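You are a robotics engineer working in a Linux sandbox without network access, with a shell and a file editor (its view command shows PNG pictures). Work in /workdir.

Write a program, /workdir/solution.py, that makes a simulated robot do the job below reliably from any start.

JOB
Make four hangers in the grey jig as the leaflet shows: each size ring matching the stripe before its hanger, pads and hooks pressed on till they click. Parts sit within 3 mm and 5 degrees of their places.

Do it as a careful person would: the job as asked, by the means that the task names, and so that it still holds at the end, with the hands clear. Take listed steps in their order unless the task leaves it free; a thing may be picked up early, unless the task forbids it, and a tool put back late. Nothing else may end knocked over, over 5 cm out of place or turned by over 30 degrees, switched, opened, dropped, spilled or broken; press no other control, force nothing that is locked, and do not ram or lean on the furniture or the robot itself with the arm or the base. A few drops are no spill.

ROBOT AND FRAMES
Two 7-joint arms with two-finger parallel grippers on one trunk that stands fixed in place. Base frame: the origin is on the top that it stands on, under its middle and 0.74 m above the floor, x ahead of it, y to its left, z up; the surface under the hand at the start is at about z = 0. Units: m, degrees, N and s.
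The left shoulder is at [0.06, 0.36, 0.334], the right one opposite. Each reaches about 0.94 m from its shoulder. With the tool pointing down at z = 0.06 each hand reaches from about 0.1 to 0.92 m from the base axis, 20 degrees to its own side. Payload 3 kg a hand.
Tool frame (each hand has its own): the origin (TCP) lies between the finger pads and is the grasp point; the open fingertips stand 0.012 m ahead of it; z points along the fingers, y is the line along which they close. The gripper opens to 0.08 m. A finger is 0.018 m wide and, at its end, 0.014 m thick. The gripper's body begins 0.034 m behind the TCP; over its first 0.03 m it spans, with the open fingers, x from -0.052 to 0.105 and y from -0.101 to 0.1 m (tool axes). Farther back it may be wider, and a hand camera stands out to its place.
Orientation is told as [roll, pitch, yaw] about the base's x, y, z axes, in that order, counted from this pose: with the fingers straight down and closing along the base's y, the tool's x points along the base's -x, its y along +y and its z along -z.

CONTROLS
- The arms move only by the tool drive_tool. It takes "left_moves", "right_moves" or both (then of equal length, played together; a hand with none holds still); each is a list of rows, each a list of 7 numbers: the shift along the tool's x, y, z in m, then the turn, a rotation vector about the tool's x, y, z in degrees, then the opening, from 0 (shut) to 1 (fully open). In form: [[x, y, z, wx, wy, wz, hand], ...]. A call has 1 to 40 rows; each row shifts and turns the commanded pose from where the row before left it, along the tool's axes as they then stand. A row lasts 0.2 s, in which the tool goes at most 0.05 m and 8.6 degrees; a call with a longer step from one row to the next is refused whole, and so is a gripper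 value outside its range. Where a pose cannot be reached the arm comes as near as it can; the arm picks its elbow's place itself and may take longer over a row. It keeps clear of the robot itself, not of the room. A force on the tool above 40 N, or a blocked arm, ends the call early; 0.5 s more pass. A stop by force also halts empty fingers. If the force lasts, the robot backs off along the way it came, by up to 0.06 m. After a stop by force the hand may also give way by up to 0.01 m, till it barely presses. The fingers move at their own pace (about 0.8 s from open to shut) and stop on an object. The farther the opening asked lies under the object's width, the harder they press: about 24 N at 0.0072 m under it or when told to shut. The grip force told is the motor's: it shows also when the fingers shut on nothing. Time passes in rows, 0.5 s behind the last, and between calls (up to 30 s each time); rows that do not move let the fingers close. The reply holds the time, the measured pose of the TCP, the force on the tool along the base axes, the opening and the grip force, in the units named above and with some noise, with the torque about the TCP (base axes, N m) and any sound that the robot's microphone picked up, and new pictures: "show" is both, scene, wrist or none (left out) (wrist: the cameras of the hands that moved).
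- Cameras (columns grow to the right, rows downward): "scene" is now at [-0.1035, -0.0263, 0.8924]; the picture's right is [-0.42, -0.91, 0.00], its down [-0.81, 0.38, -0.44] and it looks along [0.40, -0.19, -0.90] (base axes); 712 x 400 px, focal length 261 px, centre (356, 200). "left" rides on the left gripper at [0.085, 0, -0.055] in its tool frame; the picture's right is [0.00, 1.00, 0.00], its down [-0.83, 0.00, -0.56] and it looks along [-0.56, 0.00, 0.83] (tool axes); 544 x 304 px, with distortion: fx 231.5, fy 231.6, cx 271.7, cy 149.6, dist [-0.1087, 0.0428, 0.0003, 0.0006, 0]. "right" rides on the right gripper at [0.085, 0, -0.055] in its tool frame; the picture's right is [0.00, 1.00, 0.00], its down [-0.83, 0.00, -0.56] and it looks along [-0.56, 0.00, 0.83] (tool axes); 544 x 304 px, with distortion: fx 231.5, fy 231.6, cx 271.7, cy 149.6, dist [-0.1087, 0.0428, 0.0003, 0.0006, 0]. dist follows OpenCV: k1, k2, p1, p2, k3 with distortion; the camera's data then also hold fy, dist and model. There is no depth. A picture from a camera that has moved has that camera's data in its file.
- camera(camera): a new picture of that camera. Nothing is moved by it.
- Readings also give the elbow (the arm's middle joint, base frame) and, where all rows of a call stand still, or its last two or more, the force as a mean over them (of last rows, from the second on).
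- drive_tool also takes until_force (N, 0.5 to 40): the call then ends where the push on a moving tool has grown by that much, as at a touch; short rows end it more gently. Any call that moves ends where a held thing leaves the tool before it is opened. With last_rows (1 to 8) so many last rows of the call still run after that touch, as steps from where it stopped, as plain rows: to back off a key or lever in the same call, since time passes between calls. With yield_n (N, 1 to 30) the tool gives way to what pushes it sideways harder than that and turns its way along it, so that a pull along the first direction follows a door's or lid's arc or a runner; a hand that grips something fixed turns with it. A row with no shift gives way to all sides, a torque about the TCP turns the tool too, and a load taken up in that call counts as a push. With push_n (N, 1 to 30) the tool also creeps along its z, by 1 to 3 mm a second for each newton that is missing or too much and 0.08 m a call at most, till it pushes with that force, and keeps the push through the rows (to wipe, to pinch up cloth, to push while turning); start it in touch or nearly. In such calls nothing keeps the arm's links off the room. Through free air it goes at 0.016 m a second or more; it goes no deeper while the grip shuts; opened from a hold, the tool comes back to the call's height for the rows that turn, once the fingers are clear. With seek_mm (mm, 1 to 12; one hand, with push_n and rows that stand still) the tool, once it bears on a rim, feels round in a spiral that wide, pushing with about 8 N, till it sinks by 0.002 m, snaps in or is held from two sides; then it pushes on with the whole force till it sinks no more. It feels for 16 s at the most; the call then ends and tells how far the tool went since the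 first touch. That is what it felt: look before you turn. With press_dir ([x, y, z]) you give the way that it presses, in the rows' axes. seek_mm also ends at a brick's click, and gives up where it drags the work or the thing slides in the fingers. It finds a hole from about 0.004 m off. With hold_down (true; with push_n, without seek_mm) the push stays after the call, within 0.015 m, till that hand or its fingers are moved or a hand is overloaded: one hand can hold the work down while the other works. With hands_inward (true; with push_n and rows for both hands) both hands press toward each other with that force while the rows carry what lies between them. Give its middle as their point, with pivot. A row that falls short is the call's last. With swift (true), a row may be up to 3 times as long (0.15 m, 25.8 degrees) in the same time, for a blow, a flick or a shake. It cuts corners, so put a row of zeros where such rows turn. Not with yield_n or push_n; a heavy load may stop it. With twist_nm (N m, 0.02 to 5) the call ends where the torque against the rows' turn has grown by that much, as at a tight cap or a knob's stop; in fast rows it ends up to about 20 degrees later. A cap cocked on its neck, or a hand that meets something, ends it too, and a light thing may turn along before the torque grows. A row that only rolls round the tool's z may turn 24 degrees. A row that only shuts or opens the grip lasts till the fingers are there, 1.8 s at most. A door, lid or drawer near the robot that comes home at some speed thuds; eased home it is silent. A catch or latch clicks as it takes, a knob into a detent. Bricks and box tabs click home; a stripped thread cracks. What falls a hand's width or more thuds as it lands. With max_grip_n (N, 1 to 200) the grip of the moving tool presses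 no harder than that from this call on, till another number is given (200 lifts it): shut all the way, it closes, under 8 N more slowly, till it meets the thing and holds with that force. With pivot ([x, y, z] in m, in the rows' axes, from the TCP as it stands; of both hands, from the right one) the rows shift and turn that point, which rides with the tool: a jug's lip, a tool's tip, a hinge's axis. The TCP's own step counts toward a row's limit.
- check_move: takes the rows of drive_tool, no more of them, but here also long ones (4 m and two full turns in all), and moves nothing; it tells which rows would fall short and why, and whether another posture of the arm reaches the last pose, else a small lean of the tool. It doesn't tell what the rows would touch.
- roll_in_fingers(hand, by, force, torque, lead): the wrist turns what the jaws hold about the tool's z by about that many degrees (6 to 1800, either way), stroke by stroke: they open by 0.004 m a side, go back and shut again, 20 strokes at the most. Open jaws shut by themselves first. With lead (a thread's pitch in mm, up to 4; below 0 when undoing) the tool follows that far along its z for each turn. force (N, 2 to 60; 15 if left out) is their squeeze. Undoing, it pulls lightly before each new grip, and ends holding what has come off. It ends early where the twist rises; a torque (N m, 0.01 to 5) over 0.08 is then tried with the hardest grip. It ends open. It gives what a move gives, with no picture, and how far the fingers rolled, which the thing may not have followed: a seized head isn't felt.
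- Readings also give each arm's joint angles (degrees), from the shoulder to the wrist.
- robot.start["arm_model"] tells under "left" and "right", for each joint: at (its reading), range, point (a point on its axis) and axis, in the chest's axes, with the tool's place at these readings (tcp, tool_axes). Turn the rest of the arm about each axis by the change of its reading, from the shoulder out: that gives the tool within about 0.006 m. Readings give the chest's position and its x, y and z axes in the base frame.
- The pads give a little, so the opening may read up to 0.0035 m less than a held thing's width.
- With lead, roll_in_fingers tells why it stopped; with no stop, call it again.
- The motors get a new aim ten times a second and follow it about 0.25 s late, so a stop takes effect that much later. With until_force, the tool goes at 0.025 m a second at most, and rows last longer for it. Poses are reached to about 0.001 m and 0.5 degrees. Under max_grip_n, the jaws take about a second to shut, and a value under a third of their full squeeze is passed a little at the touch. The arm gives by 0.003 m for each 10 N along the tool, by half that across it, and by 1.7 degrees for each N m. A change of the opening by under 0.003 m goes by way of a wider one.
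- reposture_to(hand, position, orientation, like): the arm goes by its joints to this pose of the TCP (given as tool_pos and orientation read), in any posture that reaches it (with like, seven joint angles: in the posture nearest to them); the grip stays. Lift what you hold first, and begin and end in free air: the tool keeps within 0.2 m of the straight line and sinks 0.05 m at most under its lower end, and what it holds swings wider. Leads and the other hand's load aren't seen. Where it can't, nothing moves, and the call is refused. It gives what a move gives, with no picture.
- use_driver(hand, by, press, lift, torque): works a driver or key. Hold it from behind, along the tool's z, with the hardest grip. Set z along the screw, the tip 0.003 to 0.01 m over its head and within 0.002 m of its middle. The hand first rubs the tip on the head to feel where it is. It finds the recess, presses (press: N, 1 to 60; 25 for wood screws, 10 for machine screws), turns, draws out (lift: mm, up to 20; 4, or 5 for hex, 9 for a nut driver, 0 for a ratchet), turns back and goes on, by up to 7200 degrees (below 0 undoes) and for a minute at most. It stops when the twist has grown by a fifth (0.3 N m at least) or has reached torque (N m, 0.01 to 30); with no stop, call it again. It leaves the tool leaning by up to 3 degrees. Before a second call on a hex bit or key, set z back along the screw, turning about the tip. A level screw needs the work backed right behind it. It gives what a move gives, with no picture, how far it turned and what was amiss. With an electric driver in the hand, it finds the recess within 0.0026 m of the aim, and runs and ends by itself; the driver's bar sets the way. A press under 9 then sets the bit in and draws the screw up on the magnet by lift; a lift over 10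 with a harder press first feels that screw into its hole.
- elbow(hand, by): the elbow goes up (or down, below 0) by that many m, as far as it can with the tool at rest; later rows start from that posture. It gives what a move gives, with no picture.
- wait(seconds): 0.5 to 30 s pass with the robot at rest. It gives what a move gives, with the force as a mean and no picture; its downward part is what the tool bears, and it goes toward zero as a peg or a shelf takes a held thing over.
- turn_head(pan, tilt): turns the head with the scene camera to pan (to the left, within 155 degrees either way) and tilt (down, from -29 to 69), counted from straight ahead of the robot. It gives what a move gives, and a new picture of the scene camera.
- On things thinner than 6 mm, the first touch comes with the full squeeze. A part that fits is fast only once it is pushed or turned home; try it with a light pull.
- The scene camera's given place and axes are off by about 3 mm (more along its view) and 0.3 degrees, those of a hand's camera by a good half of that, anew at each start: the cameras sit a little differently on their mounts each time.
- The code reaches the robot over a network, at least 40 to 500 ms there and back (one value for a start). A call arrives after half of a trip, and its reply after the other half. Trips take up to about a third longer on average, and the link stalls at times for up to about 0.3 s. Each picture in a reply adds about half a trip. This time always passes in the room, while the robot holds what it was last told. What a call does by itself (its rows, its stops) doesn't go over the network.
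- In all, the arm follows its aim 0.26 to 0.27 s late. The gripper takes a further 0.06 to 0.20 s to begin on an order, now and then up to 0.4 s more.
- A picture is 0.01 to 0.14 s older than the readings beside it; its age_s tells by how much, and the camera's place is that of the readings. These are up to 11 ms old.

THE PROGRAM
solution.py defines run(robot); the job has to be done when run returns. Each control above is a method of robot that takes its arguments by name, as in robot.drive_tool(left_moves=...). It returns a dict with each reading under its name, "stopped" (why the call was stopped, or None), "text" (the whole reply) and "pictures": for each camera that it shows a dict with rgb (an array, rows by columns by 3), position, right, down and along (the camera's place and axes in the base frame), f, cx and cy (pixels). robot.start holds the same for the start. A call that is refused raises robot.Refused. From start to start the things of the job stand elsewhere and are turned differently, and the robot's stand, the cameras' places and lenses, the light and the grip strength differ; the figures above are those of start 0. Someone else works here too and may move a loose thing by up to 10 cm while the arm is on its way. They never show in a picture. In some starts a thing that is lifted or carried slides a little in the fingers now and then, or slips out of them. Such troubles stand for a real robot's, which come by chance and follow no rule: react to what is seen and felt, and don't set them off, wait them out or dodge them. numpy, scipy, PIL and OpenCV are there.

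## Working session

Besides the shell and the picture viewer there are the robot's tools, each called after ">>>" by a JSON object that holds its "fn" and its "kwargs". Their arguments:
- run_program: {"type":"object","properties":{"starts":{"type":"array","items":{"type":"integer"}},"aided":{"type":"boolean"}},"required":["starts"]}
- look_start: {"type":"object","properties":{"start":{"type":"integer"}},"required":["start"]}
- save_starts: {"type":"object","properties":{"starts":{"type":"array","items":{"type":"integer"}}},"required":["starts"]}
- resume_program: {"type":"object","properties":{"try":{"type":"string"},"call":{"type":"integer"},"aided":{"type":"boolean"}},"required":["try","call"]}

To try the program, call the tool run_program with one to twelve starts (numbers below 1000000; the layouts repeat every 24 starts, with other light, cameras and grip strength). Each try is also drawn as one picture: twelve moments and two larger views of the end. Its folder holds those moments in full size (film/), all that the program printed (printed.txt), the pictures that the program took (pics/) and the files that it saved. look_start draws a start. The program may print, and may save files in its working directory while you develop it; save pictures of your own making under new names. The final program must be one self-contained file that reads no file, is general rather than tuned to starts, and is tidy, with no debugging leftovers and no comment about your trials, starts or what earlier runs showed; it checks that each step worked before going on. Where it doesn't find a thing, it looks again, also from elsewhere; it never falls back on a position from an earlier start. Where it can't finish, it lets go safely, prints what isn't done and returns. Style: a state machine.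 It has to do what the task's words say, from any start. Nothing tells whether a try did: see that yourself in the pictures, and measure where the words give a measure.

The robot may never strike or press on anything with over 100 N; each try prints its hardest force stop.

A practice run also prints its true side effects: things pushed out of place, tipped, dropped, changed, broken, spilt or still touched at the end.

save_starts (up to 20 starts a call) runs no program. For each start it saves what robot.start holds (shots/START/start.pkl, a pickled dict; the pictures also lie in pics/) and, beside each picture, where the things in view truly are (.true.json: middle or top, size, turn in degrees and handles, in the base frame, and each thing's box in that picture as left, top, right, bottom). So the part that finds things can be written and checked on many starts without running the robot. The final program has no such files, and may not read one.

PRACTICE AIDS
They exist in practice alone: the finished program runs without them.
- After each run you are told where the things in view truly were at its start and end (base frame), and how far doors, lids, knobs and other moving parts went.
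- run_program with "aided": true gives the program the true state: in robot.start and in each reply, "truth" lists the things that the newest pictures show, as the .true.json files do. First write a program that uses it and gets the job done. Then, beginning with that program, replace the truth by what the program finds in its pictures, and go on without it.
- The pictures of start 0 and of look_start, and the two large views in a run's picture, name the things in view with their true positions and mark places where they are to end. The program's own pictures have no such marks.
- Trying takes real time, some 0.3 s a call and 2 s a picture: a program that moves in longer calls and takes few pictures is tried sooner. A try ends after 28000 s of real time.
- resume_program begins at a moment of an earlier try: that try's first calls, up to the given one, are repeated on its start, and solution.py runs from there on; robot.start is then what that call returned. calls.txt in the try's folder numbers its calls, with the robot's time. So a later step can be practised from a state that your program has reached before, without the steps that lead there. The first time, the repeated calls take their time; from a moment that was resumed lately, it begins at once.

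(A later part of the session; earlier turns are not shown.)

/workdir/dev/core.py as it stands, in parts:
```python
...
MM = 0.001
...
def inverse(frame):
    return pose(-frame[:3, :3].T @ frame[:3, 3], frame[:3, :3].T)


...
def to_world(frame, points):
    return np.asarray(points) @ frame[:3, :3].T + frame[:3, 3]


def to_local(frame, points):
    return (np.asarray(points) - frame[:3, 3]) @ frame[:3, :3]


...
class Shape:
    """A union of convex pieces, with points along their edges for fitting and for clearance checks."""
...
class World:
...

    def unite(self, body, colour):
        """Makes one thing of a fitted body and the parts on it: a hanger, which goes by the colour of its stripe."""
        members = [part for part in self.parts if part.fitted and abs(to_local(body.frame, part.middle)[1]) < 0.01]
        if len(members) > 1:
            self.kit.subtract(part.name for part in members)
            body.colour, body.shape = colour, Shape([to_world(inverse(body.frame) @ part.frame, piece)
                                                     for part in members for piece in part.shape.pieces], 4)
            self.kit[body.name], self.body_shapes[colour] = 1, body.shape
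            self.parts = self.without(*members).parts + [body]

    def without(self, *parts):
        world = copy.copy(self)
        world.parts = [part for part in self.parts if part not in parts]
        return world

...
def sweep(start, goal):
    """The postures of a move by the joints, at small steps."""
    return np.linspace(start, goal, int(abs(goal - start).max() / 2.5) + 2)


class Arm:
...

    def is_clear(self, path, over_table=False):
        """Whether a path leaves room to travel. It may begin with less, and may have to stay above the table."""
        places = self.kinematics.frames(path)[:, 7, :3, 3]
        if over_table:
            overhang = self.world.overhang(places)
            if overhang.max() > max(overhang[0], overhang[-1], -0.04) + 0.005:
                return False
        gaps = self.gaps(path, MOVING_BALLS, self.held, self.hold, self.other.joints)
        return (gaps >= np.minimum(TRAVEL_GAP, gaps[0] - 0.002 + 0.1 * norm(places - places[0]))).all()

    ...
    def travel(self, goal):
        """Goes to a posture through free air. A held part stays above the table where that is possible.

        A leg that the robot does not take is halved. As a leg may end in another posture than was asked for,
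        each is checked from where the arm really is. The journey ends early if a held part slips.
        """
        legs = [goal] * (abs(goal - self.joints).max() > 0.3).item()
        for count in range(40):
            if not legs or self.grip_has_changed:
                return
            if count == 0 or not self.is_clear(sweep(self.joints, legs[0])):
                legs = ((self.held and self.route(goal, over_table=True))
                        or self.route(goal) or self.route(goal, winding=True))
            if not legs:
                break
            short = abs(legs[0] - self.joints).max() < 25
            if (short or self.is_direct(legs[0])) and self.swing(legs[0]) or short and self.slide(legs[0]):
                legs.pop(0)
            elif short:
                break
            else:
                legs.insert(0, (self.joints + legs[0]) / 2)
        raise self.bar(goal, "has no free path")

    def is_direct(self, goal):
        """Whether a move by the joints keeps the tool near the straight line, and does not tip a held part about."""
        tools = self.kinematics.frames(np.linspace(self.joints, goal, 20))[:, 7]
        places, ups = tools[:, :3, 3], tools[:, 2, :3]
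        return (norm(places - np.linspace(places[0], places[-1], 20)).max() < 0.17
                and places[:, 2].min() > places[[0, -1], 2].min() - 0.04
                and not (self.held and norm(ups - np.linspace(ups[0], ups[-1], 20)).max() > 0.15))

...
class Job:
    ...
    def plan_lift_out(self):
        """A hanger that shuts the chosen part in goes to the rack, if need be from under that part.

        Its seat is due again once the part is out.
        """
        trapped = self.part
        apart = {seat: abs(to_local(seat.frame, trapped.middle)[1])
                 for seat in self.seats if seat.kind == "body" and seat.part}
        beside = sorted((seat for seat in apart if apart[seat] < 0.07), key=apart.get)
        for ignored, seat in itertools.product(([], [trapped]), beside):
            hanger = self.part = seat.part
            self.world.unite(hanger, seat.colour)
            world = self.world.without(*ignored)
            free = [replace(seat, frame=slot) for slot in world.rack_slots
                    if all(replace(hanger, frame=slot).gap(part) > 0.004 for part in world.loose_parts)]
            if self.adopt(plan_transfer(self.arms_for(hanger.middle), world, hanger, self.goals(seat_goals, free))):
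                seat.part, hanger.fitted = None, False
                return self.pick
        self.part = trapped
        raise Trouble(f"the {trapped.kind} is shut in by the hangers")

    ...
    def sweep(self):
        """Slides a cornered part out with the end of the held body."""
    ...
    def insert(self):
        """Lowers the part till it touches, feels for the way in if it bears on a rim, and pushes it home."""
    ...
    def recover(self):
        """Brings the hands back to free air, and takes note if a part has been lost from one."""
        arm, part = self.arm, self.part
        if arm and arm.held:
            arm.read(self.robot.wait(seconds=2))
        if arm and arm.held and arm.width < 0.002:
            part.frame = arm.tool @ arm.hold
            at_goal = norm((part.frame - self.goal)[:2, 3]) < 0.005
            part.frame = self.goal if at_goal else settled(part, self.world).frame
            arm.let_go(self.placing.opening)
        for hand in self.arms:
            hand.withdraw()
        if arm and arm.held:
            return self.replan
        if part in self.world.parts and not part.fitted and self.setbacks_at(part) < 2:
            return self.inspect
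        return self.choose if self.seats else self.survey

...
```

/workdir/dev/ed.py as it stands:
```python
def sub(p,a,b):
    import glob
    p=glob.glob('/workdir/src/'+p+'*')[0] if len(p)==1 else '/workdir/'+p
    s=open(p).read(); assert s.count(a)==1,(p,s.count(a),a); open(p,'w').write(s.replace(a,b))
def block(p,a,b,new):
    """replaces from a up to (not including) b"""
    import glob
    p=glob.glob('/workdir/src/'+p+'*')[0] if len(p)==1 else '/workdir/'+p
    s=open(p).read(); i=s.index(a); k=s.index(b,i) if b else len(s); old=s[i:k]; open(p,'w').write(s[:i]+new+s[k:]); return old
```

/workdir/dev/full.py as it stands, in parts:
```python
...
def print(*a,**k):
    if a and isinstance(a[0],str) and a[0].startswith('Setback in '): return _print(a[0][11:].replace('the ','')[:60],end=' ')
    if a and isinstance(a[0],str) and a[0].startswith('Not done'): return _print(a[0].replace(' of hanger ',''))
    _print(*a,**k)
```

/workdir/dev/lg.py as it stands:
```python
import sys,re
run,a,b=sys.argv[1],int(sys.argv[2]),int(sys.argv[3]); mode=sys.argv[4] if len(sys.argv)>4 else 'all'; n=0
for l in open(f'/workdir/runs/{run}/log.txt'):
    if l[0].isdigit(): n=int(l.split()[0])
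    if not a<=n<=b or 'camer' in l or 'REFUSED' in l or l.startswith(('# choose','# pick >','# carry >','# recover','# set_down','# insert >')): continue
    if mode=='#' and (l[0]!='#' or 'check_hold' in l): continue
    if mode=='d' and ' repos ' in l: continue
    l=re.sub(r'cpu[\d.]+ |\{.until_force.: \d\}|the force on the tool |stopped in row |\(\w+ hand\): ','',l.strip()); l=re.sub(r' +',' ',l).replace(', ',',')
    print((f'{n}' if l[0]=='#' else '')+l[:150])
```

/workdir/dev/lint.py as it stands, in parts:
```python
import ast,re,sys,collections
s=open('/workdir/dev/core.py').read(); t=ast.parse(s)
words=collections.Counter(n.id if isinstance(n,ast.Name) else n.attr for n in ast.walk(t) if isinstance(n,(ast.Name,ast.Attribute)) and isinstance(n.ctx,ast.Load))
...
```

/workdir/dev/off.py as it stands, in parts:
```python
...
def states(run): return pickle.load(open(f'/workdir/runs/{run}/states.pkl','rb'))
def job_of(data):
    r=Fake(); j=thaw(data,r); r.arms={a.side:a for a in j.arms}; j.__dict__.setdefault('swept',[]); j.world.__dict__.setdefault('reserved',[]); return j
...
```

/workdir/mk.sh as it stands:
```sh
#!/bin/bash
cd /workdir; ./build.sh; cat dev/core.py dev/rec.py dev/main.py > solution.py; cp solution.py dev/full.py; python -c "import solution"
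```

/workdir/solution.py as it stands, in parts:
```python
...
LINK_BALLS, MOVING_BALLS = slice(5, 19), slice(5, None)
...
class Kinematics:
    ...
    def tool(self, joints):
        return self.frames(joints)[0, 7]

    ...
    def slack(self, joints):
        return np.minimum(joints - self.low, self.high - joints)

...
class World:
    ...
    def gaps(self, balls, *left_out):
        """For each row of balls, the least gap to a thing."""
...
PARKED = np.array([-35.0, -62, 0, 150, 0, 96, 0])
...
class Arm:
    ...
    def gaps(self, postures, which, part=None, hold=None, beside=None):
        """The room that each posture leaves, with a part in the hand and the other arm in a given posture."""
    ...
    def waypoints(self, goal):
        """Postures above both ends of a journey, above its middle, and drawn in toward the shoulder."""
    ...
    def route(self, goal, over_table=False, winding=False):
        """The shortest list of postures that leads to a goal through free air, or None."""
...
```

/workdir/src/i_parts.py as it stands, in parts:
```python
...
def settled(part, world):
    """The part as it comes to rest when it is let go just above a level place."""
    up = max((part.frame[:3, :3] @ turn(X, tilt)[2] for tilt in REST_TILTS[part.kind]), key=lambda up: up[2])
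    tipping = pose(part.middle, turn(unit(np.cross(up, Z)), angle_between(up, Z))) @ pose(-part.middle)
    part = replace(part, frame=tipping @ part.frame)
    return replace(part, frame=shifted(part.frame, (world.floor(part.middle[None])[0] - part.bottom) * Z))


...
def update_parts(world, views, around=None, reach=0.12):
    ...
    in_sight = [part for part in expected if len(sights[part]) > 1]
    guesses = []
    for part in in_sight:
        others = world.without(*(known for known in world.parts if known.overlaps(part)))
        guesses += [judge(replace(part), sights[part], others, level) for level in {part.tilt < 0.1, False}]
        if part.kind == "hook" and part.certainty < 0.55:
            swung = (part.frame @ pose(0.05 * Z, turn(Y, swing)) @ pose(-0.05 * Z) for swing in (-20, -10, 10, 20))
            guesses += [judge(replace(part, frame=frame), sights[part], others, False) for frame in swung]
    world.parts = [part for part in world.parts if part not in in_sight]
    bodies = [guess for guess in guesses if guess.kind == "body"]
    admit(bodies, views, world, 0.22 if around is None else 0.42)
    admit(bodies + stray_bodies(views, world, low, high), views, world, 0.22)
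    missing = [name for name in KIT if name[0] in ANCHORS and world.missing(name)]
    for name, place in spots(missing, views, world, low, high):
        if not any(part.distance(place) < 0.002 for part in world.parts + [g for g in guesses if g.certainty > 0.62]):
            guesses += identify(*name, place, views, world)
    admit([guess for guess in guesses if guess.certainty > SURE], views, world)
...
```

```bash
cd /workdir/dev; export OMP_NUM_THREADS=1 OPENBLAS_NUM_THREADS=1; cat > /tmp/e.py <<'EOF'
import sys; sys.path.insert(0,'/workdir/dev')
from ed import *
block('f','    def unite(self, body, colour):','    def without(', '''    def unite(self, seat):
        """Makes one thing of the body in a seat and the parts on it: a hanger, which goes by its stripe's colour."""
        body, body.frame = seat.part, seat.frame
        members = [part for part in self.parts if part.fitted and abs(to_local(seat.frame, part.middle)[1]) < 0.01]
        if len(members) > 1:
            self.kit.subtract(part.name for part in members)
            body.colour, body.shape = seat.colour, Shape([to_world(inverse(seat.frame) @ part.frame, piece)
                                                          for part in members for piece in part.shape.pieces], 4)
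            self.kit[body.name], self.body_shapes[seat.colour] = 1, body.shape
            self.parts = self.without(*members).parts + [body]

''')
sub('f','        body, body.frame = seat.part, seat.frame\n','        body = seat.part\n        body.frame = seat.frame\n')
sub('z','self.world.unite(hanger, seat.colour)','self.world.unite(seat)')
EOF
python /tmp/e.py; cd ..; python dev/lg.py 044_start136 245 275 '#' | cut -c1-220 | head -70; grep -n "Setback\|DROP" runs/044_start129/printed.txt | head -40
```

```text
245# lift > carry pad[ 0.389 -0.589 0.008] yaw-48 tilt0 c0.56
252# DROP pad [0.0011 0.08 0.1094]
252# TROUBLE carry the pad slipped out of the fingers pad[0.336 0.02 0.102] yaw-90 tilt0 c0.56 TRUE d[ 83.4 19.9 -63.3] yaw-91 tilt0
254# TROUBLE inspect the right arm has no free path pad[0.336 0.02 0.021] yaw-90 tilt0 c0.56 TRUE d[83.4 19.9 18.5] yaw-91 tilt0
254# TROUBLE inspect the right arm has no free path pad[0.336 0.02 0.021] yaw-90 tilt0 c0.56 TRUE d[83.4 19.9 18.5] yaw-91 tilt0
254# TROUBLE inspect the right arm has no free path pad[0.336 0.02 0.021] yaw-90 tilt0 c0.56 TRUE d[83.4 19.9 18.5] yaw-91 tilt0
254# TROUBLE inspect the right arm has no free path pad[0.336 0.02 0.021] yaw-90 tilt0 c0.56 TRUE d[83.4 19.9 18.5] yaw-91 tilt0
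254# TROUBLE inspect the right arm has no free path pad[0.336 0.02 0.021] yaw-90 tilt0 c0.56 TRUE d[83.4 19.9 18.5] yaw-91 tilt0
254# TROUBLE inspect the right arm has no free path pad[0.336 0.02 0.021] yaw-90 tilt0 c0.56 TRUE d[83.4 19.9 18.5] yaw-91 tilt0
254# TROUBLE inspect the right arm has no free path pad[0.336 0.02 0.021] yaw-90 tilt0 c0.56 TRUE d[83.4 19.9 18.5] yaw-91 tilt0
262# inspect > plan pad[ 0.301 -0.532 0.01 ] yaw-15 tilt90 c0.53 TRUE d[-38.7 -62.9 -1.3] yaw72 tilt0
262# plan > pick pad[ 0.301 -0.532 0.01 ] yaw-15 tilt90 c0.53 right w40 open56 roughFalse lean[35,36] -> STAGE [ 0.263 -0.47 0.011]
271# lift > carry pad[ 0.301 -0.532 0.01 ] yaw-15 tilt90 c0.53
1:[147] stage pad t0 DROP pad [272] [272] carry: pad slipped out of fingers [303] inspect: no pad is to be seen where it was [372] stage pad t0 [465] insert: pad of hanger 2 did not go home [467] stage pad t12 [508] stage pad t0 [605] insert: pad of hanger 2 did not go home [607] stage pad t15 [656] insert: pad of hanger 2 did not go home [658] stage pad t1 [738] insert: pad of hanger 2 did not go home [740] stage pad t6 [830] insert: right hand fell short [832] stage pad t3 [878] insert: pad of hanger 2 did not go home [880] stage pad t6 [930] insert: pad of hanger 2 did not go home [932] stage pad t3 [976] insert: pad of hanger 2 did not go home [978] stage pad t1 [1024] insert: pad of hanger 2 did not go home [1026] stage pad t5 [1069] insert: pad of hanger 2 did not go home [1071] stage pad t2 [1123] insert: pad of hanger 2 did not go home [1125] stage pad t1 [1176] insert: pad of hanger 2 did not go home [1178] stage pad t7 Not done: pad4, ring1, ring2, ring3, ring4, hook1, hook2, hook3, hook4
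```

```bash
cd /workdir; export OMP_NUM_THREADS=1 OPENBLAS_NUM_THREADS=1; cp solution.py /tmp/keep.py; ./mk.sh; cp /tmp/keep.py solution.py; cd dev; cat > /tmp/t.py <<'EOF'
import sys; sys.path.insert(0,'/workdir/dev')
from off import *
S=[s for s in states('044_start136') if 250<=s[0]<=262]
print([(s[0],s[1]) for s in S])
j=job_of([s for s in S if s[1]=='inspect'][0][2])
a=j.arms[1]; print(a.joints, a.other.joints, a.held, a.tool[:3,3], a.way_back)
print('gap',a.gaps(a.joints,MOVING_BALLS,None,None,a.other.joints))
t=time.time(); r=a.route(PARKED); print(r,time.time()-t)
t=time.time(); r=a.route(PARKED,winding=True); print(r,time.time()-t)
print(a.waypoints(PARKED))
print(a.kinematics.slack(a.joints))
EOF
python /tmp/t.py; sed -n 250,262p ../runs/044_start136/calls.txt | cut -c1-330
```

```text
[(252, 'carry'), (252, 'check_hold'), (252, 'recover'), (254, 'inspect'), (254, 'recover'), (254, 'choose'), (254, 'inspect'), (254, 'recover'), (254, 'choose'), (254, 'inspect'), (254, 'recover'), (254, 'choose'), (254, 'inspect'), (254, 'recover'), (254, 'choose'), (254, 'inspect'), (254, 'recover'), (254, 'choose'), (254, 'inspect'), (254, 'recover'), (254, 'choose'), (254, 'inspect'), (254, 'recover'), (254, 'choose'), (254, 'inspect'), (262, 'plan'), (262, 'pick')]
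[   4.    17.1   46.5  142.4  -27.1   28.3 -196.6] [-35.3 -62.2   0.2 150.1   0.2  96.   -0.3] None [0.336 0.019 0.109] []
gap [0.029]
[array([-35., -62.,   0., 150.,   0.,  96.,   0.])] 0.014609575271606445
[array([-35., -62.,   0., 150.,   0.,  96.,   0.])] 0.01455068588256836
[array([ -14.253,   10.153,   66.692,  142.919,  -17.035,   34.188, -203.726]), array([   6.439,    9.589,   54.974,  152.35 ,  -20.476,   23.446, -190.11 ]), array([-35.   , -59.067,  -0.   , 141.268,   0.   , 101.799,  -0.   ]), array([-35.   , -53.831,   0.   , 128.029,   0.   , 109.803,  -0.   ]), array([-36.14 , -66.249,  -3.309, 143.561,  -3.333, 106.629,  -3.211]), array([-36.718, -67.764,  -7.428, 131.419,  -8.284, 119.934,  -8.206]), array([  4.793, -49.792,  31.037, 156.713,   5.725,  82.06 , -89.231]), array([  2.081, -51.891,  28.881, 147.635,   3.812,  92.23 , -92.748]), array([ 10.519, -59.524,  31.357, 160.844,   9.391,  88.567, -88.013]), array([ -14.926,  -25.884,   22.106,  141.575,  -12.061,   69.56 , -101.56 ]), array([ -12.174,  -35.776,   20.557,  149.173,   -9.459,   71.389, -103.451]), array([  -8.679,  -51.587,   17.238,  148.842,   -7.649,   86.87 , -108.706]), array([  -8.707,  -43.394,   20.408,  161.582,   -7.358,   67.013, -102.206]), array([  50.5,  -62. ,    0. ,  150. ,    0. ,   96. , -196.6]), array([ 50.5, -62. ,   0. , 150. ,   0. ,  96. ,   0. ]), array([-35., -62.,   0., 150.,   0.,  96.,   0.]), array([-35., -62.,   0., 150.,   0.,  96.,   0.]), array([-35., -62.,   0., 150.,   0.,  96.,   0.])]
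[160.   81.9 117.5  31.6 136.9  61.3  12.4]
250 474.7 s drive_tool
251 475.9 s drive_tool
252 477.1 s drive_tool
253 479.8 s wait
254 481.0 s drive_tool
255 488.4 s reposture_to
256 491.3 s reposture_to
257 494.5 s reposture_to
258 494.6 s camera
259 496.6 s reposture_to
260 496.7 s camera
261 499.6 s reposture_to
262 499.8 s camera
```

```bash
cd /workdir; grep -n -i "refus" runs/044_start136/log.txt | cut -c1-420 | head -30; grep -c -i "refus" runs/04[134]_*/log.txt
```

```text
448:317 reposture_to REFUSED it found no way there; nothing moved left [56, 72, 36, 54, -38, 40, -182]
450:319 reposture_to REFUSED it found no way there; nothing moved left [56, 72, 36, 54, -38, 40, -182]
452:321 reposture_to REFUSED it found no way there; nothing moved left [56, 72, 36, 54, -38, 40, -182]
runs/043_start120/log.txt:7
runs/043_start121/log.txt:1
runs/043_start125/log.txt:5
runs/043_start127/log.txt:6
runs/043_start129/log.txt:13
runs/043_start130/log.txt:11
runs/043_start134/log.txt:6
runs/043_start138/log.txt:3
runs/044_start120/log.txt:10
runs/044_start122/log.txt:15
runs/044_start123/log.txt:7
runs/044_start125/log.txt:11
runs/044_start129/log.txt:7
runs/044_start131/log.txt:7
runs/044_start136/log.txt:3
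runs/044_start138/log.txt:19
```

```bash
cd /workdir/dev; export OMP_NUM_THREADS=1 OPENBLAS_NUM_THREADS=1; cat > /tmp/t.py <<'EOF'
import sys; sys.path.insert(0,'/workdir/dev')
from off import *
S=[s for s in states('044_start136') if 250<=s[0]<=262]
j=job_of([s for s in S if s[1]=='inspect'][0][2])
a=j.arms[1]
h=(a.joints+PARKED)/2
print(a.is_direct(PARKED), a.is_clear(sweep(a.joints,PARKED)), a.is_clear(sweep(a.joints,h)))
for g in (PARKED,h): print(a.gaps(sweep(a.joints,g),MOVING_BALLS,None,None,a.other.joints).min())
EOF
python /tmp/t.py
```

```text
False True False
0.012222922840259547
0.011973115873557406
```

```bash
cd /workdir/dev; export OMP_NUM_THREADS=1 OPENBLAS_NUM_THREADS=1; cat > /tmp/e.py <<'EOF'
import sys; sys.path.insert(0,'/workdir/dev')
from ed import *
sub('m','def is_clear(self, path, over_table=False):','def is_clear(self, path, over_table=False, leeway=0):')
sub('m','gaps = self.gaps(path, MOVING_BALLS, self.held, self.hold, self.other.joints)\n        return (gaps >= np.minimum(',
        'gaps = self.gaps(path, MOVING_BALLS, self.held, self.hold, self.other.joints)\n        return (gaps + leeway >= np.minimum(')
sub('m','if count == 0 or not self.is_clear(sweep(self.joints, legs[0])):','if count == 0 or not self.is_clear(sweep(self.joints, legs[0]), leeway=2 * MM):')
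sub('z','''            part.frame = self.goal if at_goal else settled(part, self.world).frame
''','''            part.frame, part.certainty = self.goal if at_goal else settled(part, self.world).frame, 0
''')
sub('i','world.parts = [part for part in world.parts if part not in in_sight]','world.parts = [part for part in world.parts if part not in in_sight and part.certainty]')
EOF
python /tmp/e.py; cd ..; sed -n 195,296p src/i_parts.py; diff <(cat src_041/[a-z]_*.py) <(cat src/[a-z]_*.py) | wc -l
```

```text
        parents = frames[np.argsort(-scores)[:2 + count // 150 // 2 ** stage]]
        brood = scatter(np.repeat(parents, 30, 0), shape.middle, size * MM / 2 * shifts,
                        np.degrees(0.7 * size * MM / shape.radius) * turns, random)
        frames, scores = fittest(parents, brood, edge_scores, kind, views, size, 48)
    return list(frames[np.argsort(-scores)[:2]])


def certainty(part, views, screens):
    """How well (0 to 1) the pictures show such a part at its pose: its tint, and its edges in all directions."""
    found, weakest, tinged, total = 0.0, 0.0, 0.0, 20.0
    for view in views:
        edges = visible_edges(view, part, screens)
        if len(edges.points):
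            tint, cue = looks(view, part.kind, part.colour)
            offsets, clear = find_edges(view, edges, 2)
            inner, outer = (edges.pixels + side * edges.normals for side in (-1.5, 1.5))
            mask = view.outline([part])
            on_outline = sample(mask, outer + edges.normals / 2) == 0
            falls = ramp(np.nan_to_num(sample(cue, inner) - sample(cue, outer)), -0.04, 0.1)
            lengths = edges.lengths * np.where(on_outline, 1, 0.7)
            borne_out = lengths * clear * np.exp(-(offsets / 1.6) ** 2) * np.where(on_outline, 0.5 + 0.5 * falls, 1)
            across = (edges.normals @ lathe([(1 / MM, 0)], 16)[:8, :2].T) ** 4
            found += borne_out.sum()
            weakest += lengths.sum() * (borne_out @ across / (lengths @ across + 1)).min()
            tinged += lengths.sum() * np.nan_to_num(tint[mask > 0]).mean()
            total += lengths.sum()
    return float(np.sqrt(found * weakest) / total * ramp(tinged / total, -0.05, 0.12))


def ribbing(pad, views):
    """How strongly the pictures show ribs on the face that is taken for a pad's top; None if none sees that face."""
    face = to_world(pad.frame, box(np.arange(-18, 18, 0.5), range(-6, 7), (17.5,)))
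    strengths = []
    for view in views:
        if angle_between(view.eye - pad.middle, pad.frame[:3, 2]) < 72 and view.shows(face).all():
            ribs = np.log(sample(np.float32(view.rgb), view.project(face)).reshape(6, 2 * RIB_PITCH, -1).mean(2) + 8)
            waves = np.fft.rfft(ribs - np.linspace(0, 1, 2 * RIB_PITCH) * np.gradient(ribs.mean(1))[:, None])[:, 1:3]
            strengths.append(norm(np.median(np.hstack([waves.real, waves.imag]), 0)) / (2 * RIB_PITCH))
    return max(strengths, default=None)


def best_views(place, views, screens, count=4):
    """The nearest views, from different sides, that show a place."""
    marks = place + 0.01 * np.vstack([X, -X, Y, -Y, Z, 0 * Z])
    merits = {view: view.shows(marks, screens).mean() ** 2 / norm(view.eye - place) for view in views}
    chosen = []
    while len(chosen) < count and merits and max(merits.values()) > 0.8:
        best = max(merits, key=merits.get)
        chosen.append(best)
        merits = {view: merit * (0.6 + 0.4 * ramp(angle_between(view.eye - place, best.eye - place), 0, 30))
                  for view, merit in merits.items() if view is not best}
    return chosen


def faces(eye, part):
    """Whether a part shows its form to an eye: a hook does not when it is seen edge-on."""
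    return part.kind != "hook" or abs(unit(eye - part.middle) @ part.frame[:3, 1]) > 0.3


def right_way_up(pad, views, screens):
    """A pad's outline is much the same on each of its four long faces; its channel and its ribs tell them apart."""
    def merit(guess):
        ribs = ribbing(guess, views)
        return (certainty(guess, views, screens) + 0.04 * (guess.tilt < 45)
                + (0 if ribs is None else np.interp(ribs, (0.003, 0.014, 0.03), (-0.04, 0.1, 0.2))))

    middle = pose(pad.shape.middle)
    return max((replace(pad, frame=pad.frame @ middle @ pose(axes=turn(X, roll)) @ inverse(middle))
                for roll in (0, 90, 180, 270)), key=merit)


def right_way_round(hook, views, screens):
    """Which way a hook's tip points shows only in views of its flat side."""
    views = [view for view in views if faces(view.eye, hook)]
    return max((replace(hook, frame=hook.frame @ pose(axes=turn(Z, yaw))) for yaw in (0, 180)),
               key=lambda guess: certainty(guess, views, screens))


def settled(part, world):
    """The part as it comes to rest when it is let go just above a level place."""
    up = max((part.frame[:3, :3] @ turn(X, tilt)[2] for tilt in REST_TILTS[part.kind]), key=lambda up: up[2])
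    tipping = pose(part.middle, turn(unit(np.cross(up, Z)), angle_between(up, Z))) @ pose(-part.middle)
    part = replace(part, frame=tipping @ part.frame)
    return replace(part, frame=shifted(part.frame, (world.floor(part.middle[None])[0] - part.bottom) * Z))


def judge(part, views, world, level):
    """Fits a guess to the pictures and rates it. It has to rest on something, and likelier does so level."""
    screens = world.screens(part.middle)
    fit(part, views, screens, reaches=(3, 2, 1.5, 1), **(ON_THE_LEVEL if level else {}))
    if not level:
        rest = settled(part, world)
        points, moved = (to_world(thing.frame, part.shape.points) for thing in (rest, part))
        feet = points[points[:, 2] < rest.bottom + 2 * MM]
        if (norm(points - moved).max() < 0.0045 and norm(spin_of(inverse(rest.frame) @ part.frame)) < 0.14
                and np.mean(abs(world.floor(feet) - rest.bottom) < MM) > 0.9):
            return judge(rest, views, world, level=True)
    roughly_known = (world.room + world.mounts) * (part.kind == "body")
    gap = min(max(part.gap(thing), 0 if thing in roughly_known else -1) for thing in world.near(part.middle, 0.2))
    part.certainty = certainty(part, views, screens) * float(ramp(abs(gap), 0.012, 0.002)) * (1 if level else 0.92)
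    if not level:
        part.frame = shifted(part.frame, np.clip(-min(map(part.gap, world.supports)), 0, 0.003) * Z)
392
```

```bash
cd /workdir/dev; export OMP_NUM_THREADS=1 OPENBLAS_NUM_THREADS=1; cat > /tmp/e.py <<'EOF'
import sys; sys.path.insert(0,'/workdir/dev')
from ed import *
sub('i','    world.parts = [part for part in world.parts if part not in in_sight and part.certainty]','    never_seen = [part for part in expected if not part.certainty]\n    world.parts = world.without(*in_sight, *never_seen).parts')
EOF
python /tmp/e.py; cd ..; cp solution.py /tmp/keep.py; ./mk.sh; cp /tmp/keep.py solution.py; cd dev; python lint.py; awk 'length>120' core.py; cd ..; diff <(cat src_041/[a-z]_*.py) dev/core.py
```

```text
unused []
lines 2556 >120: 0 >128: [] 120
['                print(f"Setback in {state.__name__}: {trouble}")', '        print("Not done: " + ", ".join(undone) if undone else "All four hangers are made.")']
8a9
> from collections import Counter
123a125
>         self.is_sharp = (self.face_a * self.face_b).sum(1) < 0.65
275a278
> JIG_ZONE = JIG.half[:2] + 0.012
525a529,539
>     def blind_to(self, things, backdrops):
>         """A copy that leaves out the pixels of the things, and those along the edges of the backdrops."""
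>         known = self.outline(things)
>         for thing in backdrops:
>             shape = thing.shape
>             ends = np.stack([shape.edge + side * shape.tangent * shape.length[:, None] for side in (-0.5, 0.5)], 1)
>             cv2.polylines(known, np.int32(16 * self.project(to_world(thing.frame, ends))), False, 1, shift=4)
>         view = copy.copy(self)
>         view.free = self.free * (1 - cv2.dilate(known, np.ones((5, 5), np.uint8)))
>         return view
> 
573c587
<         self.jig = None
---
>         self.jig, self.kit, self.body_shapes = None, Counter(KIT), {"": SHAPES["body"]}
593a608,611
>     @property
>     def rack_slots(self):
>         return [board.frame @ slot for board in self.boards if board.kind == "rack" for slot in RACK_SLOTS]
> 
596c614,630
<         return KIT[name] - sum(part.name == name for part in self.parts)
---
>         return self.kit[name] - sum(part.name == name for part in self.parts)
> 
>     def is_trapped(self, part):
>         """Whether a loose part lies in the jig, where the hangers may shut it in."""
>         return part.kind != "body" and (abs(to_local(self.jig.frame, part.middle)[:2]) < JIG_ZONE).all()
> 
>     def unite(self, seat):
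>         """Makes one thing of the body in a seat and the parts on it: a hanger, which goes by its stripe's colour."""
>         body = seat.part
>         body.frame = seat.frame
>         members = [part for part in self.parts if part.fitted and abs(to_local(seat.frame, part.middle)[1]) < 0.01]
>         if len(members) > 1:
>             self.kit.subtract(part.name for part in members)
>             body.colour, body.shape = seat.colour, Shape([to_world(inverse(seat.frame) @ part.frame, piece)
>                                                           for part in members for piece in part.shape.pieces], 4)
>             self.kit[body.name], self.body_shapes[seat.colour] = 1, body.shape
>             self.parts = self.without(*members).parts + [body]
690,691c724
<     sharp = (shape.face_a * shape.face_b).sum(1) < 0.65
<     chosen = np.flatnonzero(outer | (front_a & sharp & creases))
---
>     chosen = np.flatnonzero(outer | (front_a & shape.is_sharp & creases))
911,912c944,945
< def outlines(kind, count=40):
<     """For directions all round a part, evenly spaced points of its outline with their outward normals."""
---
> def outlines(kind, count=40, creases=False):
>     """For directions all round a part, evenly spaced points of its outline (and creases) with their outward normals."""
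919c952,953
<         rim = (shape.face_a @ direction > 0) != (shape.face_b @ direction > 0)
---
>         front_a, front_b = shape.face_a @ direction > 0, shape.face_b @ direction > 0
>         rim = (front_a != front_b) | (front_a & shape.is_sharp & creases)
922,923c956,957
<         outside = np.isinf(shape.entry(10 * direction, shape.edge[rim] + 0.5 * MM * normals)[0])
<         run = np.cumsum(norm(across) * shape.length[rim] * outside)
---
>         free_run = shape.entry(10 * direction, shape.edge[rim] + 0.5 * MM * normals + 1.5 * MM * direction)[0]
>         run = np.cumsum(norm(across) * shape.length[rim] * (free_run >= (1 if creases else np.inf)))
962a997,1013
> def frames_at(shape, angles, anchor, places, bottoms):
>     """Frames that turn a shape about x, y and z, put its anchor over the places and its lowest point at heights."""
>     frames = np.tile(np.eye(4), (len(angles), 1, 1))
>     frames[:, :3, :3] = Rotation.from_euler("xyz", angles, degrees=True).as_matrix()
>     frames[:, :3, 3] = places - frames[:, :3, :3] @ anchor
>     frames[:, 2, 3] = bottoms - (frames[:, 2, :3] @ shape.corners.T).min(1)
>     return frames
> 
> 
> def fittest(parents, brood, rate, *others):
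>     """Of each parent and its share of the brood, the frame that is rated best, and its score."""
>     size = len(brood) // len(parents)
>     brood[::size] = parents
>     scores = rate(brood, *others).reshape(-1, size)
>     return brood[size * np.arange(len(parents)) + scores.argmax(1)], scores.max(1)
> 
> 
968,971c1019
<     frames = np.tile(np.eye(4), (count, 1, 1))
<     frames[:, :3, :3] = Rotation.from_euler("xyz", angles, degrees=True).as_matrix()
<     frames[:, :3, 3] = place - frames[:, :3, :3] @ ANCHORS[kind]
<     frames[:, 2, 3] = random.choice(floors, count) - (frames[:, 2, :3] @ shape.corners.T).min(1)
---
>     frames = frames_at(shape, angles, ANCHORS[kind], place, random.choice(floors, count))
979,981c1027
<         brood[::25] = parents
<         scores = outline_scores(brood, kind, colour, views, size * MM).reshape(keep, 25)
<         frames, scores = brood.reshape(keep, 25, 4, 4)[np.arange(keep), scores.argmax(1)], scores.max(1)
---
>         frames, scores = fittest(parents, brood, outline_scores, kind, colour, views, size * MM)
987,989c1033,1038
< @lru_cache(maxsize=4)
< def edge_nearness(view, reach):
<     """How near (within a reach in px) each pixel is to an edge, more than is usual round it; for 8 directions."""
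---
> @lru_cache(maxsize=42)
> def edge_nearness(view, reach, sharpness):
>     """How near (within a reach in px) each pixel is to an edge, more than is usual round it; for 8 directions.
> 
>     A sharpness above 1 leaves out the soft edges of shadows.
>     """
992c1041,1043
<     plain = cv2.Canny(np.int16(1000 * dx), np.int16(1000 * dy), 100, 250, L2gradient=True) * view.free == 0
---
>     blurred = np.hypot(*(cv2.GaussianBlur(slope, (0, 0), 2.5) for slope in (dx, dy)))
>     counts = view.free * (np.hypot(dx, dy).sum(2) >= sharpness * blurred.sum(2))
>     plain = cv2.Canny(np.int16(1000 * dx), np.int16(1000 * dy), 100, 250, L2gradient=True) * counts == 0
1001,1003c1052,1055
< def body_scores(frames, views, reach, count):
<     """For many poses of a body, how well its outline runs along edges with something pale on their inner side."""
<     directions, tables = outlines("body", count)
---
> def edge_scores(frames, kind, views, reach, count):
>     """For many poses of a part, how well its edges run along the pictures'. A body is pale within its outline."""
>     is_small = kind != "body"
>     directions, tables = outlines(kind, count, is_small)
1013,1014c1065,1066
<         pale = np.nan_to_num(sample(looks(view, "body")[0], inner))
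<         scores += (sample(edge_nearness(view, reach), rim) * (0.2 + 0.8 * pale)).mean(1)
---
>         pale = 1 if is_small else np.nan_to_num(sample(looks(view, "body")[0], inner))
>         scores += (sample(edge_nearness(view, reach, 1.4 * is_small), rim) * (0.2 + 0.8 * pale)).mean(1)
1024,1028c1076,1078
<         batch = np.tile(np.eye(4), (10000, 1, 1))
<         batch[:, :3, :3] = Rotation.from_euler("xyz", angles, degrees=True).as_matrix()
<         batch[:, :3, 3] = place + random.uniform(-reach, reach, (10000, 3)) - batch[:, :3, :3] @ shape.middle
<         batch[:, 2, 3] = random.uniform(0, 0.02, 10000) - (batch[:, 2, :3] @ shape.corners.T).min(1)
<         frames.extend(batch[np.argsort(-body_scores(batch, views, 9, 24))[:100]])
---
>         batch = frames_at(shape, angles, shape.middle, place + random.uniform(-reach, reach, (10000, 3)),
>                           random.uniform(0, 0.02, 10000))
>         frames.extend(batch[np.argsort(-edge_scores(batch, "body", views, 9, 24))[:100]])
1030c1080
<     scores = body_scores(frames, views, 9, 48)
---
>     scores = edge_scores(frames, "body", views, 9, 48)
1038,1041c1088
<         changes[::30] = np.eye(4)
<         brood = np.repeat(parents, 30, 0) @ changes
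<         scores = body_scores(brood, views, size, 48).reshape(-1, 30)
<         frames, scores = brood[30 * np.arange(len(parents)) + scores.argmax(1)], scores.max(1)
---
>         frames, scores = fittest(parents, np.repeat(parents, 30, 0) @ changes, edge_scores, "body", views, size, 48)
1044a1092,1108
> def likely_in_jig(kind, place, reach, views, level):
>     """A random search, from coarse to fine, for the poses of a small part that has fallen round a place in the jig."""
>     random, shape = np.random.default_rng(0), SHAPES[kind]
>     count, shifts, turns = (6000, X + Y, Z) if level else (30000, X + Y + Z, X + Y + Z)
>     tilts = random.choice(RESTS[kind], count) if level else random.normal(size=(count, 2)) * (180, 45)
>     frames = frames_at(shape, np.column_stack([tilts, random.uniform(0, 360, count)]), shape.middle,
>                        place + random.uniform(-reach, reach, (count, 3)),
>                        0.012 if level else random.uniform(0, 0.025, count))
>     scores = edge_scores(frames, kind, views, 5, 24)
>     for stage, size in enumerate((4, 3, 2.5, 2, 1.5, 1.2)):
>         parents = frames[np.argsort(-scores)[:2 + count // 150 // 2 ** stage]]
>         brood = scatter(np.repeat(parents, 30, 0), shape.middle, size * MM / 2 * shifts,
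>                         np.degrees(0.7 * size * MM / shape.radius) * turns, random)
>         frames, scores = fittest(parents, brood, edge_scores, kind, views, size, 48)
>     return list(frames[np.argsort(-scores)[:2]])
> 
> 
1091a1156,1160
> def faces(eye, part):
>     """Whether a part shows its form to an eye: a hook does not when it is seen edge-on."""
>     return part.kind != "hook" or abs(unit(eye - part.middle) @ part.frame[:3, 1]) > 0.3
> 
> 
1103a1173,1179
> def right_way_round(hook, views, screens):
>     """Which way a hook's tip points shows only in views of its flat side."""
>     views = [view for view in views if faces(view.eye, hook)]
>     return max((replace(hook, frame=hook.frame @ pose(axes=turn(Z, yaw))) for yaw in (0, 180)),
>                key=lambda guess: certainty(guess, views, screens))
> 
> 
1161a1238,1244
> def tiles(world, low, high, size):
>     """The middles of the tiles, of at most a size, that cover a part of the table."""
>     counts = np.maximum(0, np.ceil((high - low) / size)).astype(int)
>     middles = [np.linspace(a, b, 2 * count + 1)[1::2] for a, b, count in zip(low, high, counts)]
>     return [to_world(world.jig.frame, (x, y, 0.03)) for x, y in itertools.product(*middles)]
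> 
> 
1163c1246
<     """The bodies that fit the pictures best in a part of the table, apart from those that are known."""
---
>     """The missing bodies, bare or with parts on them, that fit the pictures best in a part of the table."""
1165c1248,1250
<     middles = [np.linspace(a, b, 2 * int((b - a) / 0.245) + 3)[1::2] for a, b in zip(low, high)]
---
>     models = [Thing("body", shape, pose(axes=turn(Z, yaw)), colour=colour)
>               for colour, shape in world.body_shapes.items() if world.missing(("body", colour))
>               for yaw in ((0, 180) if colour else (0,))]
1167c1252
<     for place in to_world(world.jig.frame, [(x, y, 0.03) for x, y in itertools.product(*middles)]):
---
>     for place in tiles(world, low, high, 0.245) if models else ():
1170,1171c1255,1256
<             parts += [judge(Thing("body", SHAPES["body"], frame), sights, world, level=False)
<                       for frame in likely_bodies(place, 0.13, sights, known)]
---
>             parts += [judge(replace(model, frame=frame @ model.frame), sights, world, level=False)
>                       for frame in likely_bodies(place, 0.13, sights, known) for model in models]
1174a1260,1278
> def strays_in_jig(hints, views, world, low, high):
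>     """The missing small parts that lie in the jig, judged by the edges that no known thing accounts for.
> 
>     Besides the hints, grey parts are sought all over the grey jig, as their tint does not give them away there.
>     """
>     low, high = np.maximum(low, -JIG_ZONE), np.minimum(high, JIG_ZONE)
>     backdrops = [world.jig, replace(world.jig, shape=STRIPES)] + world.boards
>     middle = to_world(world.jig.frame, np.r_[(low + high) / 2, 0.03])
>     sights = [view.blind_to(world.parts, backdrops) for view in best_views(middle, views, [], 6)]
>     if len(sights) < 2:
>         return []
>     kinds = [kind for kind in ("pad", "hook") if world.missing((kind, ""))]
>     parts = [judge(replace(hint), sights, world, level=False) for hint in hints if world.missing(hint.name)]
>     parts += [judge(Thing(kind, SHAPES[kind], frame), sights, world, level)
>               for kind, place, level in itertools.product(kinds, tiles(world, low, high, 0.077), (True, False))
>               for frame in likely_in_jig(kind, place, 0.04, sights, level)]
>     return [part for part in parts if part.certainty > 0.3]
> 
> 
1203,1204c1307
<         least = SURE if guess.kind != "body" and world.jig.distance(guess.middle) < 0.012 else enough
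<         if (guess.certainty > least and world.missing(guess.name) and world.overhang(guess.middle) < 0
---
>         if (guess.certainty > enough and world.missing(guess.name) and world.overhang(guess.middle) < 0
1206,1208c1309,1311
<             if guess.kind == "pad":
<                 screens = world.screens(guess.middle)
<                 guess = right_way_up(guess, best_views(guess.middle, views, screens, 6), screens)
---
>             if guess.kind in ("pad", "hook"):
>                 screens, orient = world.screens(guess.middle), right_way_up if guess.kind == "pad" else right_way_round
>                 guess = orient(guess, best_views(guess.middle, views, screens, 6), screens)
1217,1218c1320
<         expected += [Thing("body", SHAPES["body"], board.frame @ slot)
<                      for board in world.boards if board.kind == "rack" for slot in RACK_SLOTS]
---
>         expected += [Thing("body", SHAPES["body"], slot) for slot in world.rack_slots]
1232c1334,1335
<     world.parts = [part for part in world.parts if part not in in_sight]
---
>     never_seen = [part for part in expected if not part.certainty]
>     world.parts = world.without(*in_sight, *never_seen).parts
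1235,1236c1338
<     if world.missing(("body", "")):
<         admit(bodies + stray_bodies(views, world, low, high), views, world, 0.22)
---
>     admit(bodies + stray_bodies(views, world, low, high), views, world, 0.22)
1241c1343,1346
<     admit(guesses, views, world)
---
>     admit([guess for guess in guesses if guess.certainty > SURE], views, world)
>     hints = [guess for guess in in_sight + guesses if guess.certainty > 0.2 and world.is_trapped(guess)]
>     elsewhere = [guess for guess in guesses if not world.is_trapped(guess)]
>     admit(elsewhere + strays_in_jig(hints, views, world, low, high), views, world)
1340c1445
<     def is_clear(self, path, over_table=False):
---
>     def is_clear(self, path, over_table=False, leeway=0):
1348c1453
<         return (gaps >= np.minimum(TRAVEL_GAP, gaps[0] - 0.002 + 0.1 * norm(places - places[0]))).all()
---
>         return (gaps + leeway >= np.minimum(TRAVEL_GAP, gaps[0] - 0.002 + 0.1 * norm(places - places[0]))).all()
1420c1525
<             if count == 0 or not self.is_clear(sweep(self.joints, legs[0])):
---
>             if count == 0 or not self.is_clear(sweep(self.joints, legs[0]), leeway=2 * MM):
1547,1548c1652,1653
<     def aim(self, target, distance, unlike=(), yaws=range(0, 360, 30), pitches=(0, 17, 34, 55), hidden_by=()):
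<         """The cost and posture of the best view of a target from another side than the given views."""
---
>     def aim(self, target, distance, yaws=range(0, 360, 30), pitches=(0, 17, 34, 55), drawback=lambda eye: 0):
>         """The cost and posture of the best view of a target, counting in a drawback of each place for the camera."""
1551d1655
<         marks = target + 0.008 * np.vstack([X, -X, Y, -Y, Z])
1555,1557c1659
<             apart = min([angle_between(eye - target, view.eye - target) for view in unlike], default=90)
<             hidden = np.any([thing.hides(eye, marks) for thing in hidden_by], axis=0).mean()
<             cost = max(0, 45 - apart) / 5 + 20 * hidden + max(0, 30 - angle_between(eye - target, Z)) / 20
---
>             cost = drawback(eye) + max(0, 30 - angle_between(eye - target, Z)) / 20
1598c1700
<                  "ring": dict.fromkeys(range(0, 360, 30), 0), "hook": {0: 0}}
---
>                  "ring": dict.fromkeys(range(0, 360, 30), 0), "hook": {0: 0}, "hanger": {0: 0}}
1603c1705
<     """The place of one part, in the jig or on a body there."""
---
>     """The place of one part, in the jig or on a body there, with the colour of the stripe before it."""
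1605c1707,1708
<     name: tuple
---
>     kind: str
>     colour: str
1863a1967
>     turns = TURNS_IN_SEAT["hanger" if part.kind == "body" and part.colour else part.kind]
1865c1969
<             for rank, seat in enumerate(seats) for yaw, cost in TURNS_IN_SEAT[part.kind].items() if possible]
---
>             for rank, seat in enumerate(seats) for yaw, cost in turns.items() if possible]
1985c2089
<     return [Seat(f"{kind} of hanger {number}", (kind, colour if kind == "ring" else ""), jig @ slot @ place)
---
>     return [Seat(f"{kind} of hanger {number}", kind, colour, jig @ slot @ place)
2028c2132
<         return [seat for seat in empty if seat.name[0] == empty[0].name[0]]
---
>         return [seat for seat in empty if seat.kind == empty[0].kind]
2031c2135
<         return [seat for seat in self.due_seats if seat.name == part.name]
---
>         return [seat for seat in self.due_seats if seat.kind == part.kind and part.colour in ("", seat.colour)]
2061c2165,2173
<         for arm in self.arms_for(part.middle):
---
>         def drawback(eye):
>             apart = min([angle_between(eye - target, view.eye - target) for view in views], default=90)
>             hidden = np.any([thing.hides(eye, marks) for thing in screens], axis=0).mean()
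>             edge_on = not any(faces(place, part) for place in [eye] + [view.eye for view in views[-2:]])
>             return max(0, 45 - apart) / 5 + 20 * hidden + 6 * edge_on
> 
>         target, screens = part.middle, self.world.screens(part.middle, part)
>         marks = target + 0.008 * np.vstack([X, -X, Y, -Y, Z])
>         for arm in self.arms_for(target):
2063,2064c2175
<             screens = self.world.screens(part.middle, part)
<             found = arm.view(part.middle, (0.19, 0.23, 0.27), unlike=views, hidden_by=screens)
---
>             found = arm.view(target, (0.19, 0.23, 0.27), drawback=drawback)
2079c2190,2191
<                 is_clear = sought.certainty > (PERHAPS if sought.kind == "body" else SURE)
---
>                 is_clear = (sought.certainty > (PERHAPS if sought.kind == "body" else SURE)
>                             and any(faces(view.eye, sought) for view in views[-3:]))
2211c2323
<         """Takes a part for the step that is due."""
---
>         """Takes a part for the step that is due. One that lies in the jig goes before all others."""
2214c2326,2327
<         parts = [part for part in self.world.loose_parts if self.seats_for(part) and self.setbacks_at(part) < 8]
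---
>         parts = [part for part in self.world.loose_parts if self.setbacks_at(part) < 8]
>         parts = list(filter(self.world.is_trapped, parts)) or list(filter(self.seats_for, parts))
2248a2362,2363
>         if world.is_trapped(part):
>             return self.plan_lift_out
2250a2366,2386
>     def plan_lift_out(self):
>         """A hanger that shuts the chosen part in goes to the rack, if need be from under that part.
> 
>         Its seat is due again once the part is out.
>         """
>         trapped = self.part
>         apart = {seat: abs(to_local(seat.frame, trapped.middle)[1])
>                  for seat in self.seats if seat.kind == "body" and seat.part}
>         beside = sorted((seat for seat in apart if apart[seat] < 0.07), key=apart.get)
>         for ignored, seat in itertools.product(([], [trapped]), beside):
>             hanger = self.part = seat.part
>             self.world.unite(seat)
>             world = self.world.without(*ignored)
>             free = [replace(seat, frame=slot) for slot in world.rack_slots
>                     if all(replace(hanger, frame=slot).gap(part) > 0.004 for part in world.loose_parts)]
>             if self.adopt(plan_transfer(self.arms_for(hanger.middle), world, hanger, self.goals(seat_goals, free))):
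>                 seat.part, hanger.fitted = None, False
>                 return self.pick
>         self.part = trapped
>         raise Trouble(f"the {trapped.kind} is shut in by the hangers")
> 
2294c2430
<         return self.insert if self.placing.seat else self.sweep if self.placing.stroke else self.set_down
---
>         return self.insert if self.placing.seat in self.seats else self.sweep if self.placing.stroke else self.set_down
2370c2506
<             part.frame = self.goal if at_goal else settled(part, self.world).frame
---
>             part.frame, part.certainty = self.goal if at_goal else settled(part, self.world).frame, 0
2400c2536
<             if seat.part.kind == "body":
---
>             if seat.kind == "body":
```

```bash
cd /workdir; ls runs | sed 's/.*start//' | sort -n | uniq | tr '\n' ' '; echo; for r in 039 040 041; do ls runs | grep ^${r}_ | sed 's/.*start//' | awk '{printf "%d(%d) ",$1,$1%24}'; echo; done; rm -rf src_045; cp -r src src_045; cp dev/core.py solution.py; python -c "import solution"
```

```text
0 1 2 3 4 5 6 7 8 9 10 12 15 16 19 20 21 22 23 27 28 30 31 35 37 38 44 47 52 54 55 58 65 66 68 69 70 71 73 74 75 76 77 82 84 89 94 95 96 98 102 103 104 105 107 109 110 111 112 114 115 116 117 119 120 121 122 123 125 127 129 130 131 134 136 138 241 242 243 244 245 250 252 257 262 263 264 270 271 272 273 275 277 278 279 280 282 283 
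241(1) 242(2) 243(3) 244(4) 245(5) 250(10) 252(12) 257(17) 262(22) 263(23) 
242(2) 
264(0) 270(6) 271(7) 272(8) 273(9) 275(11) 277(13) 278(14) 279(15) 280(16) 282(18) 283(19) 
```

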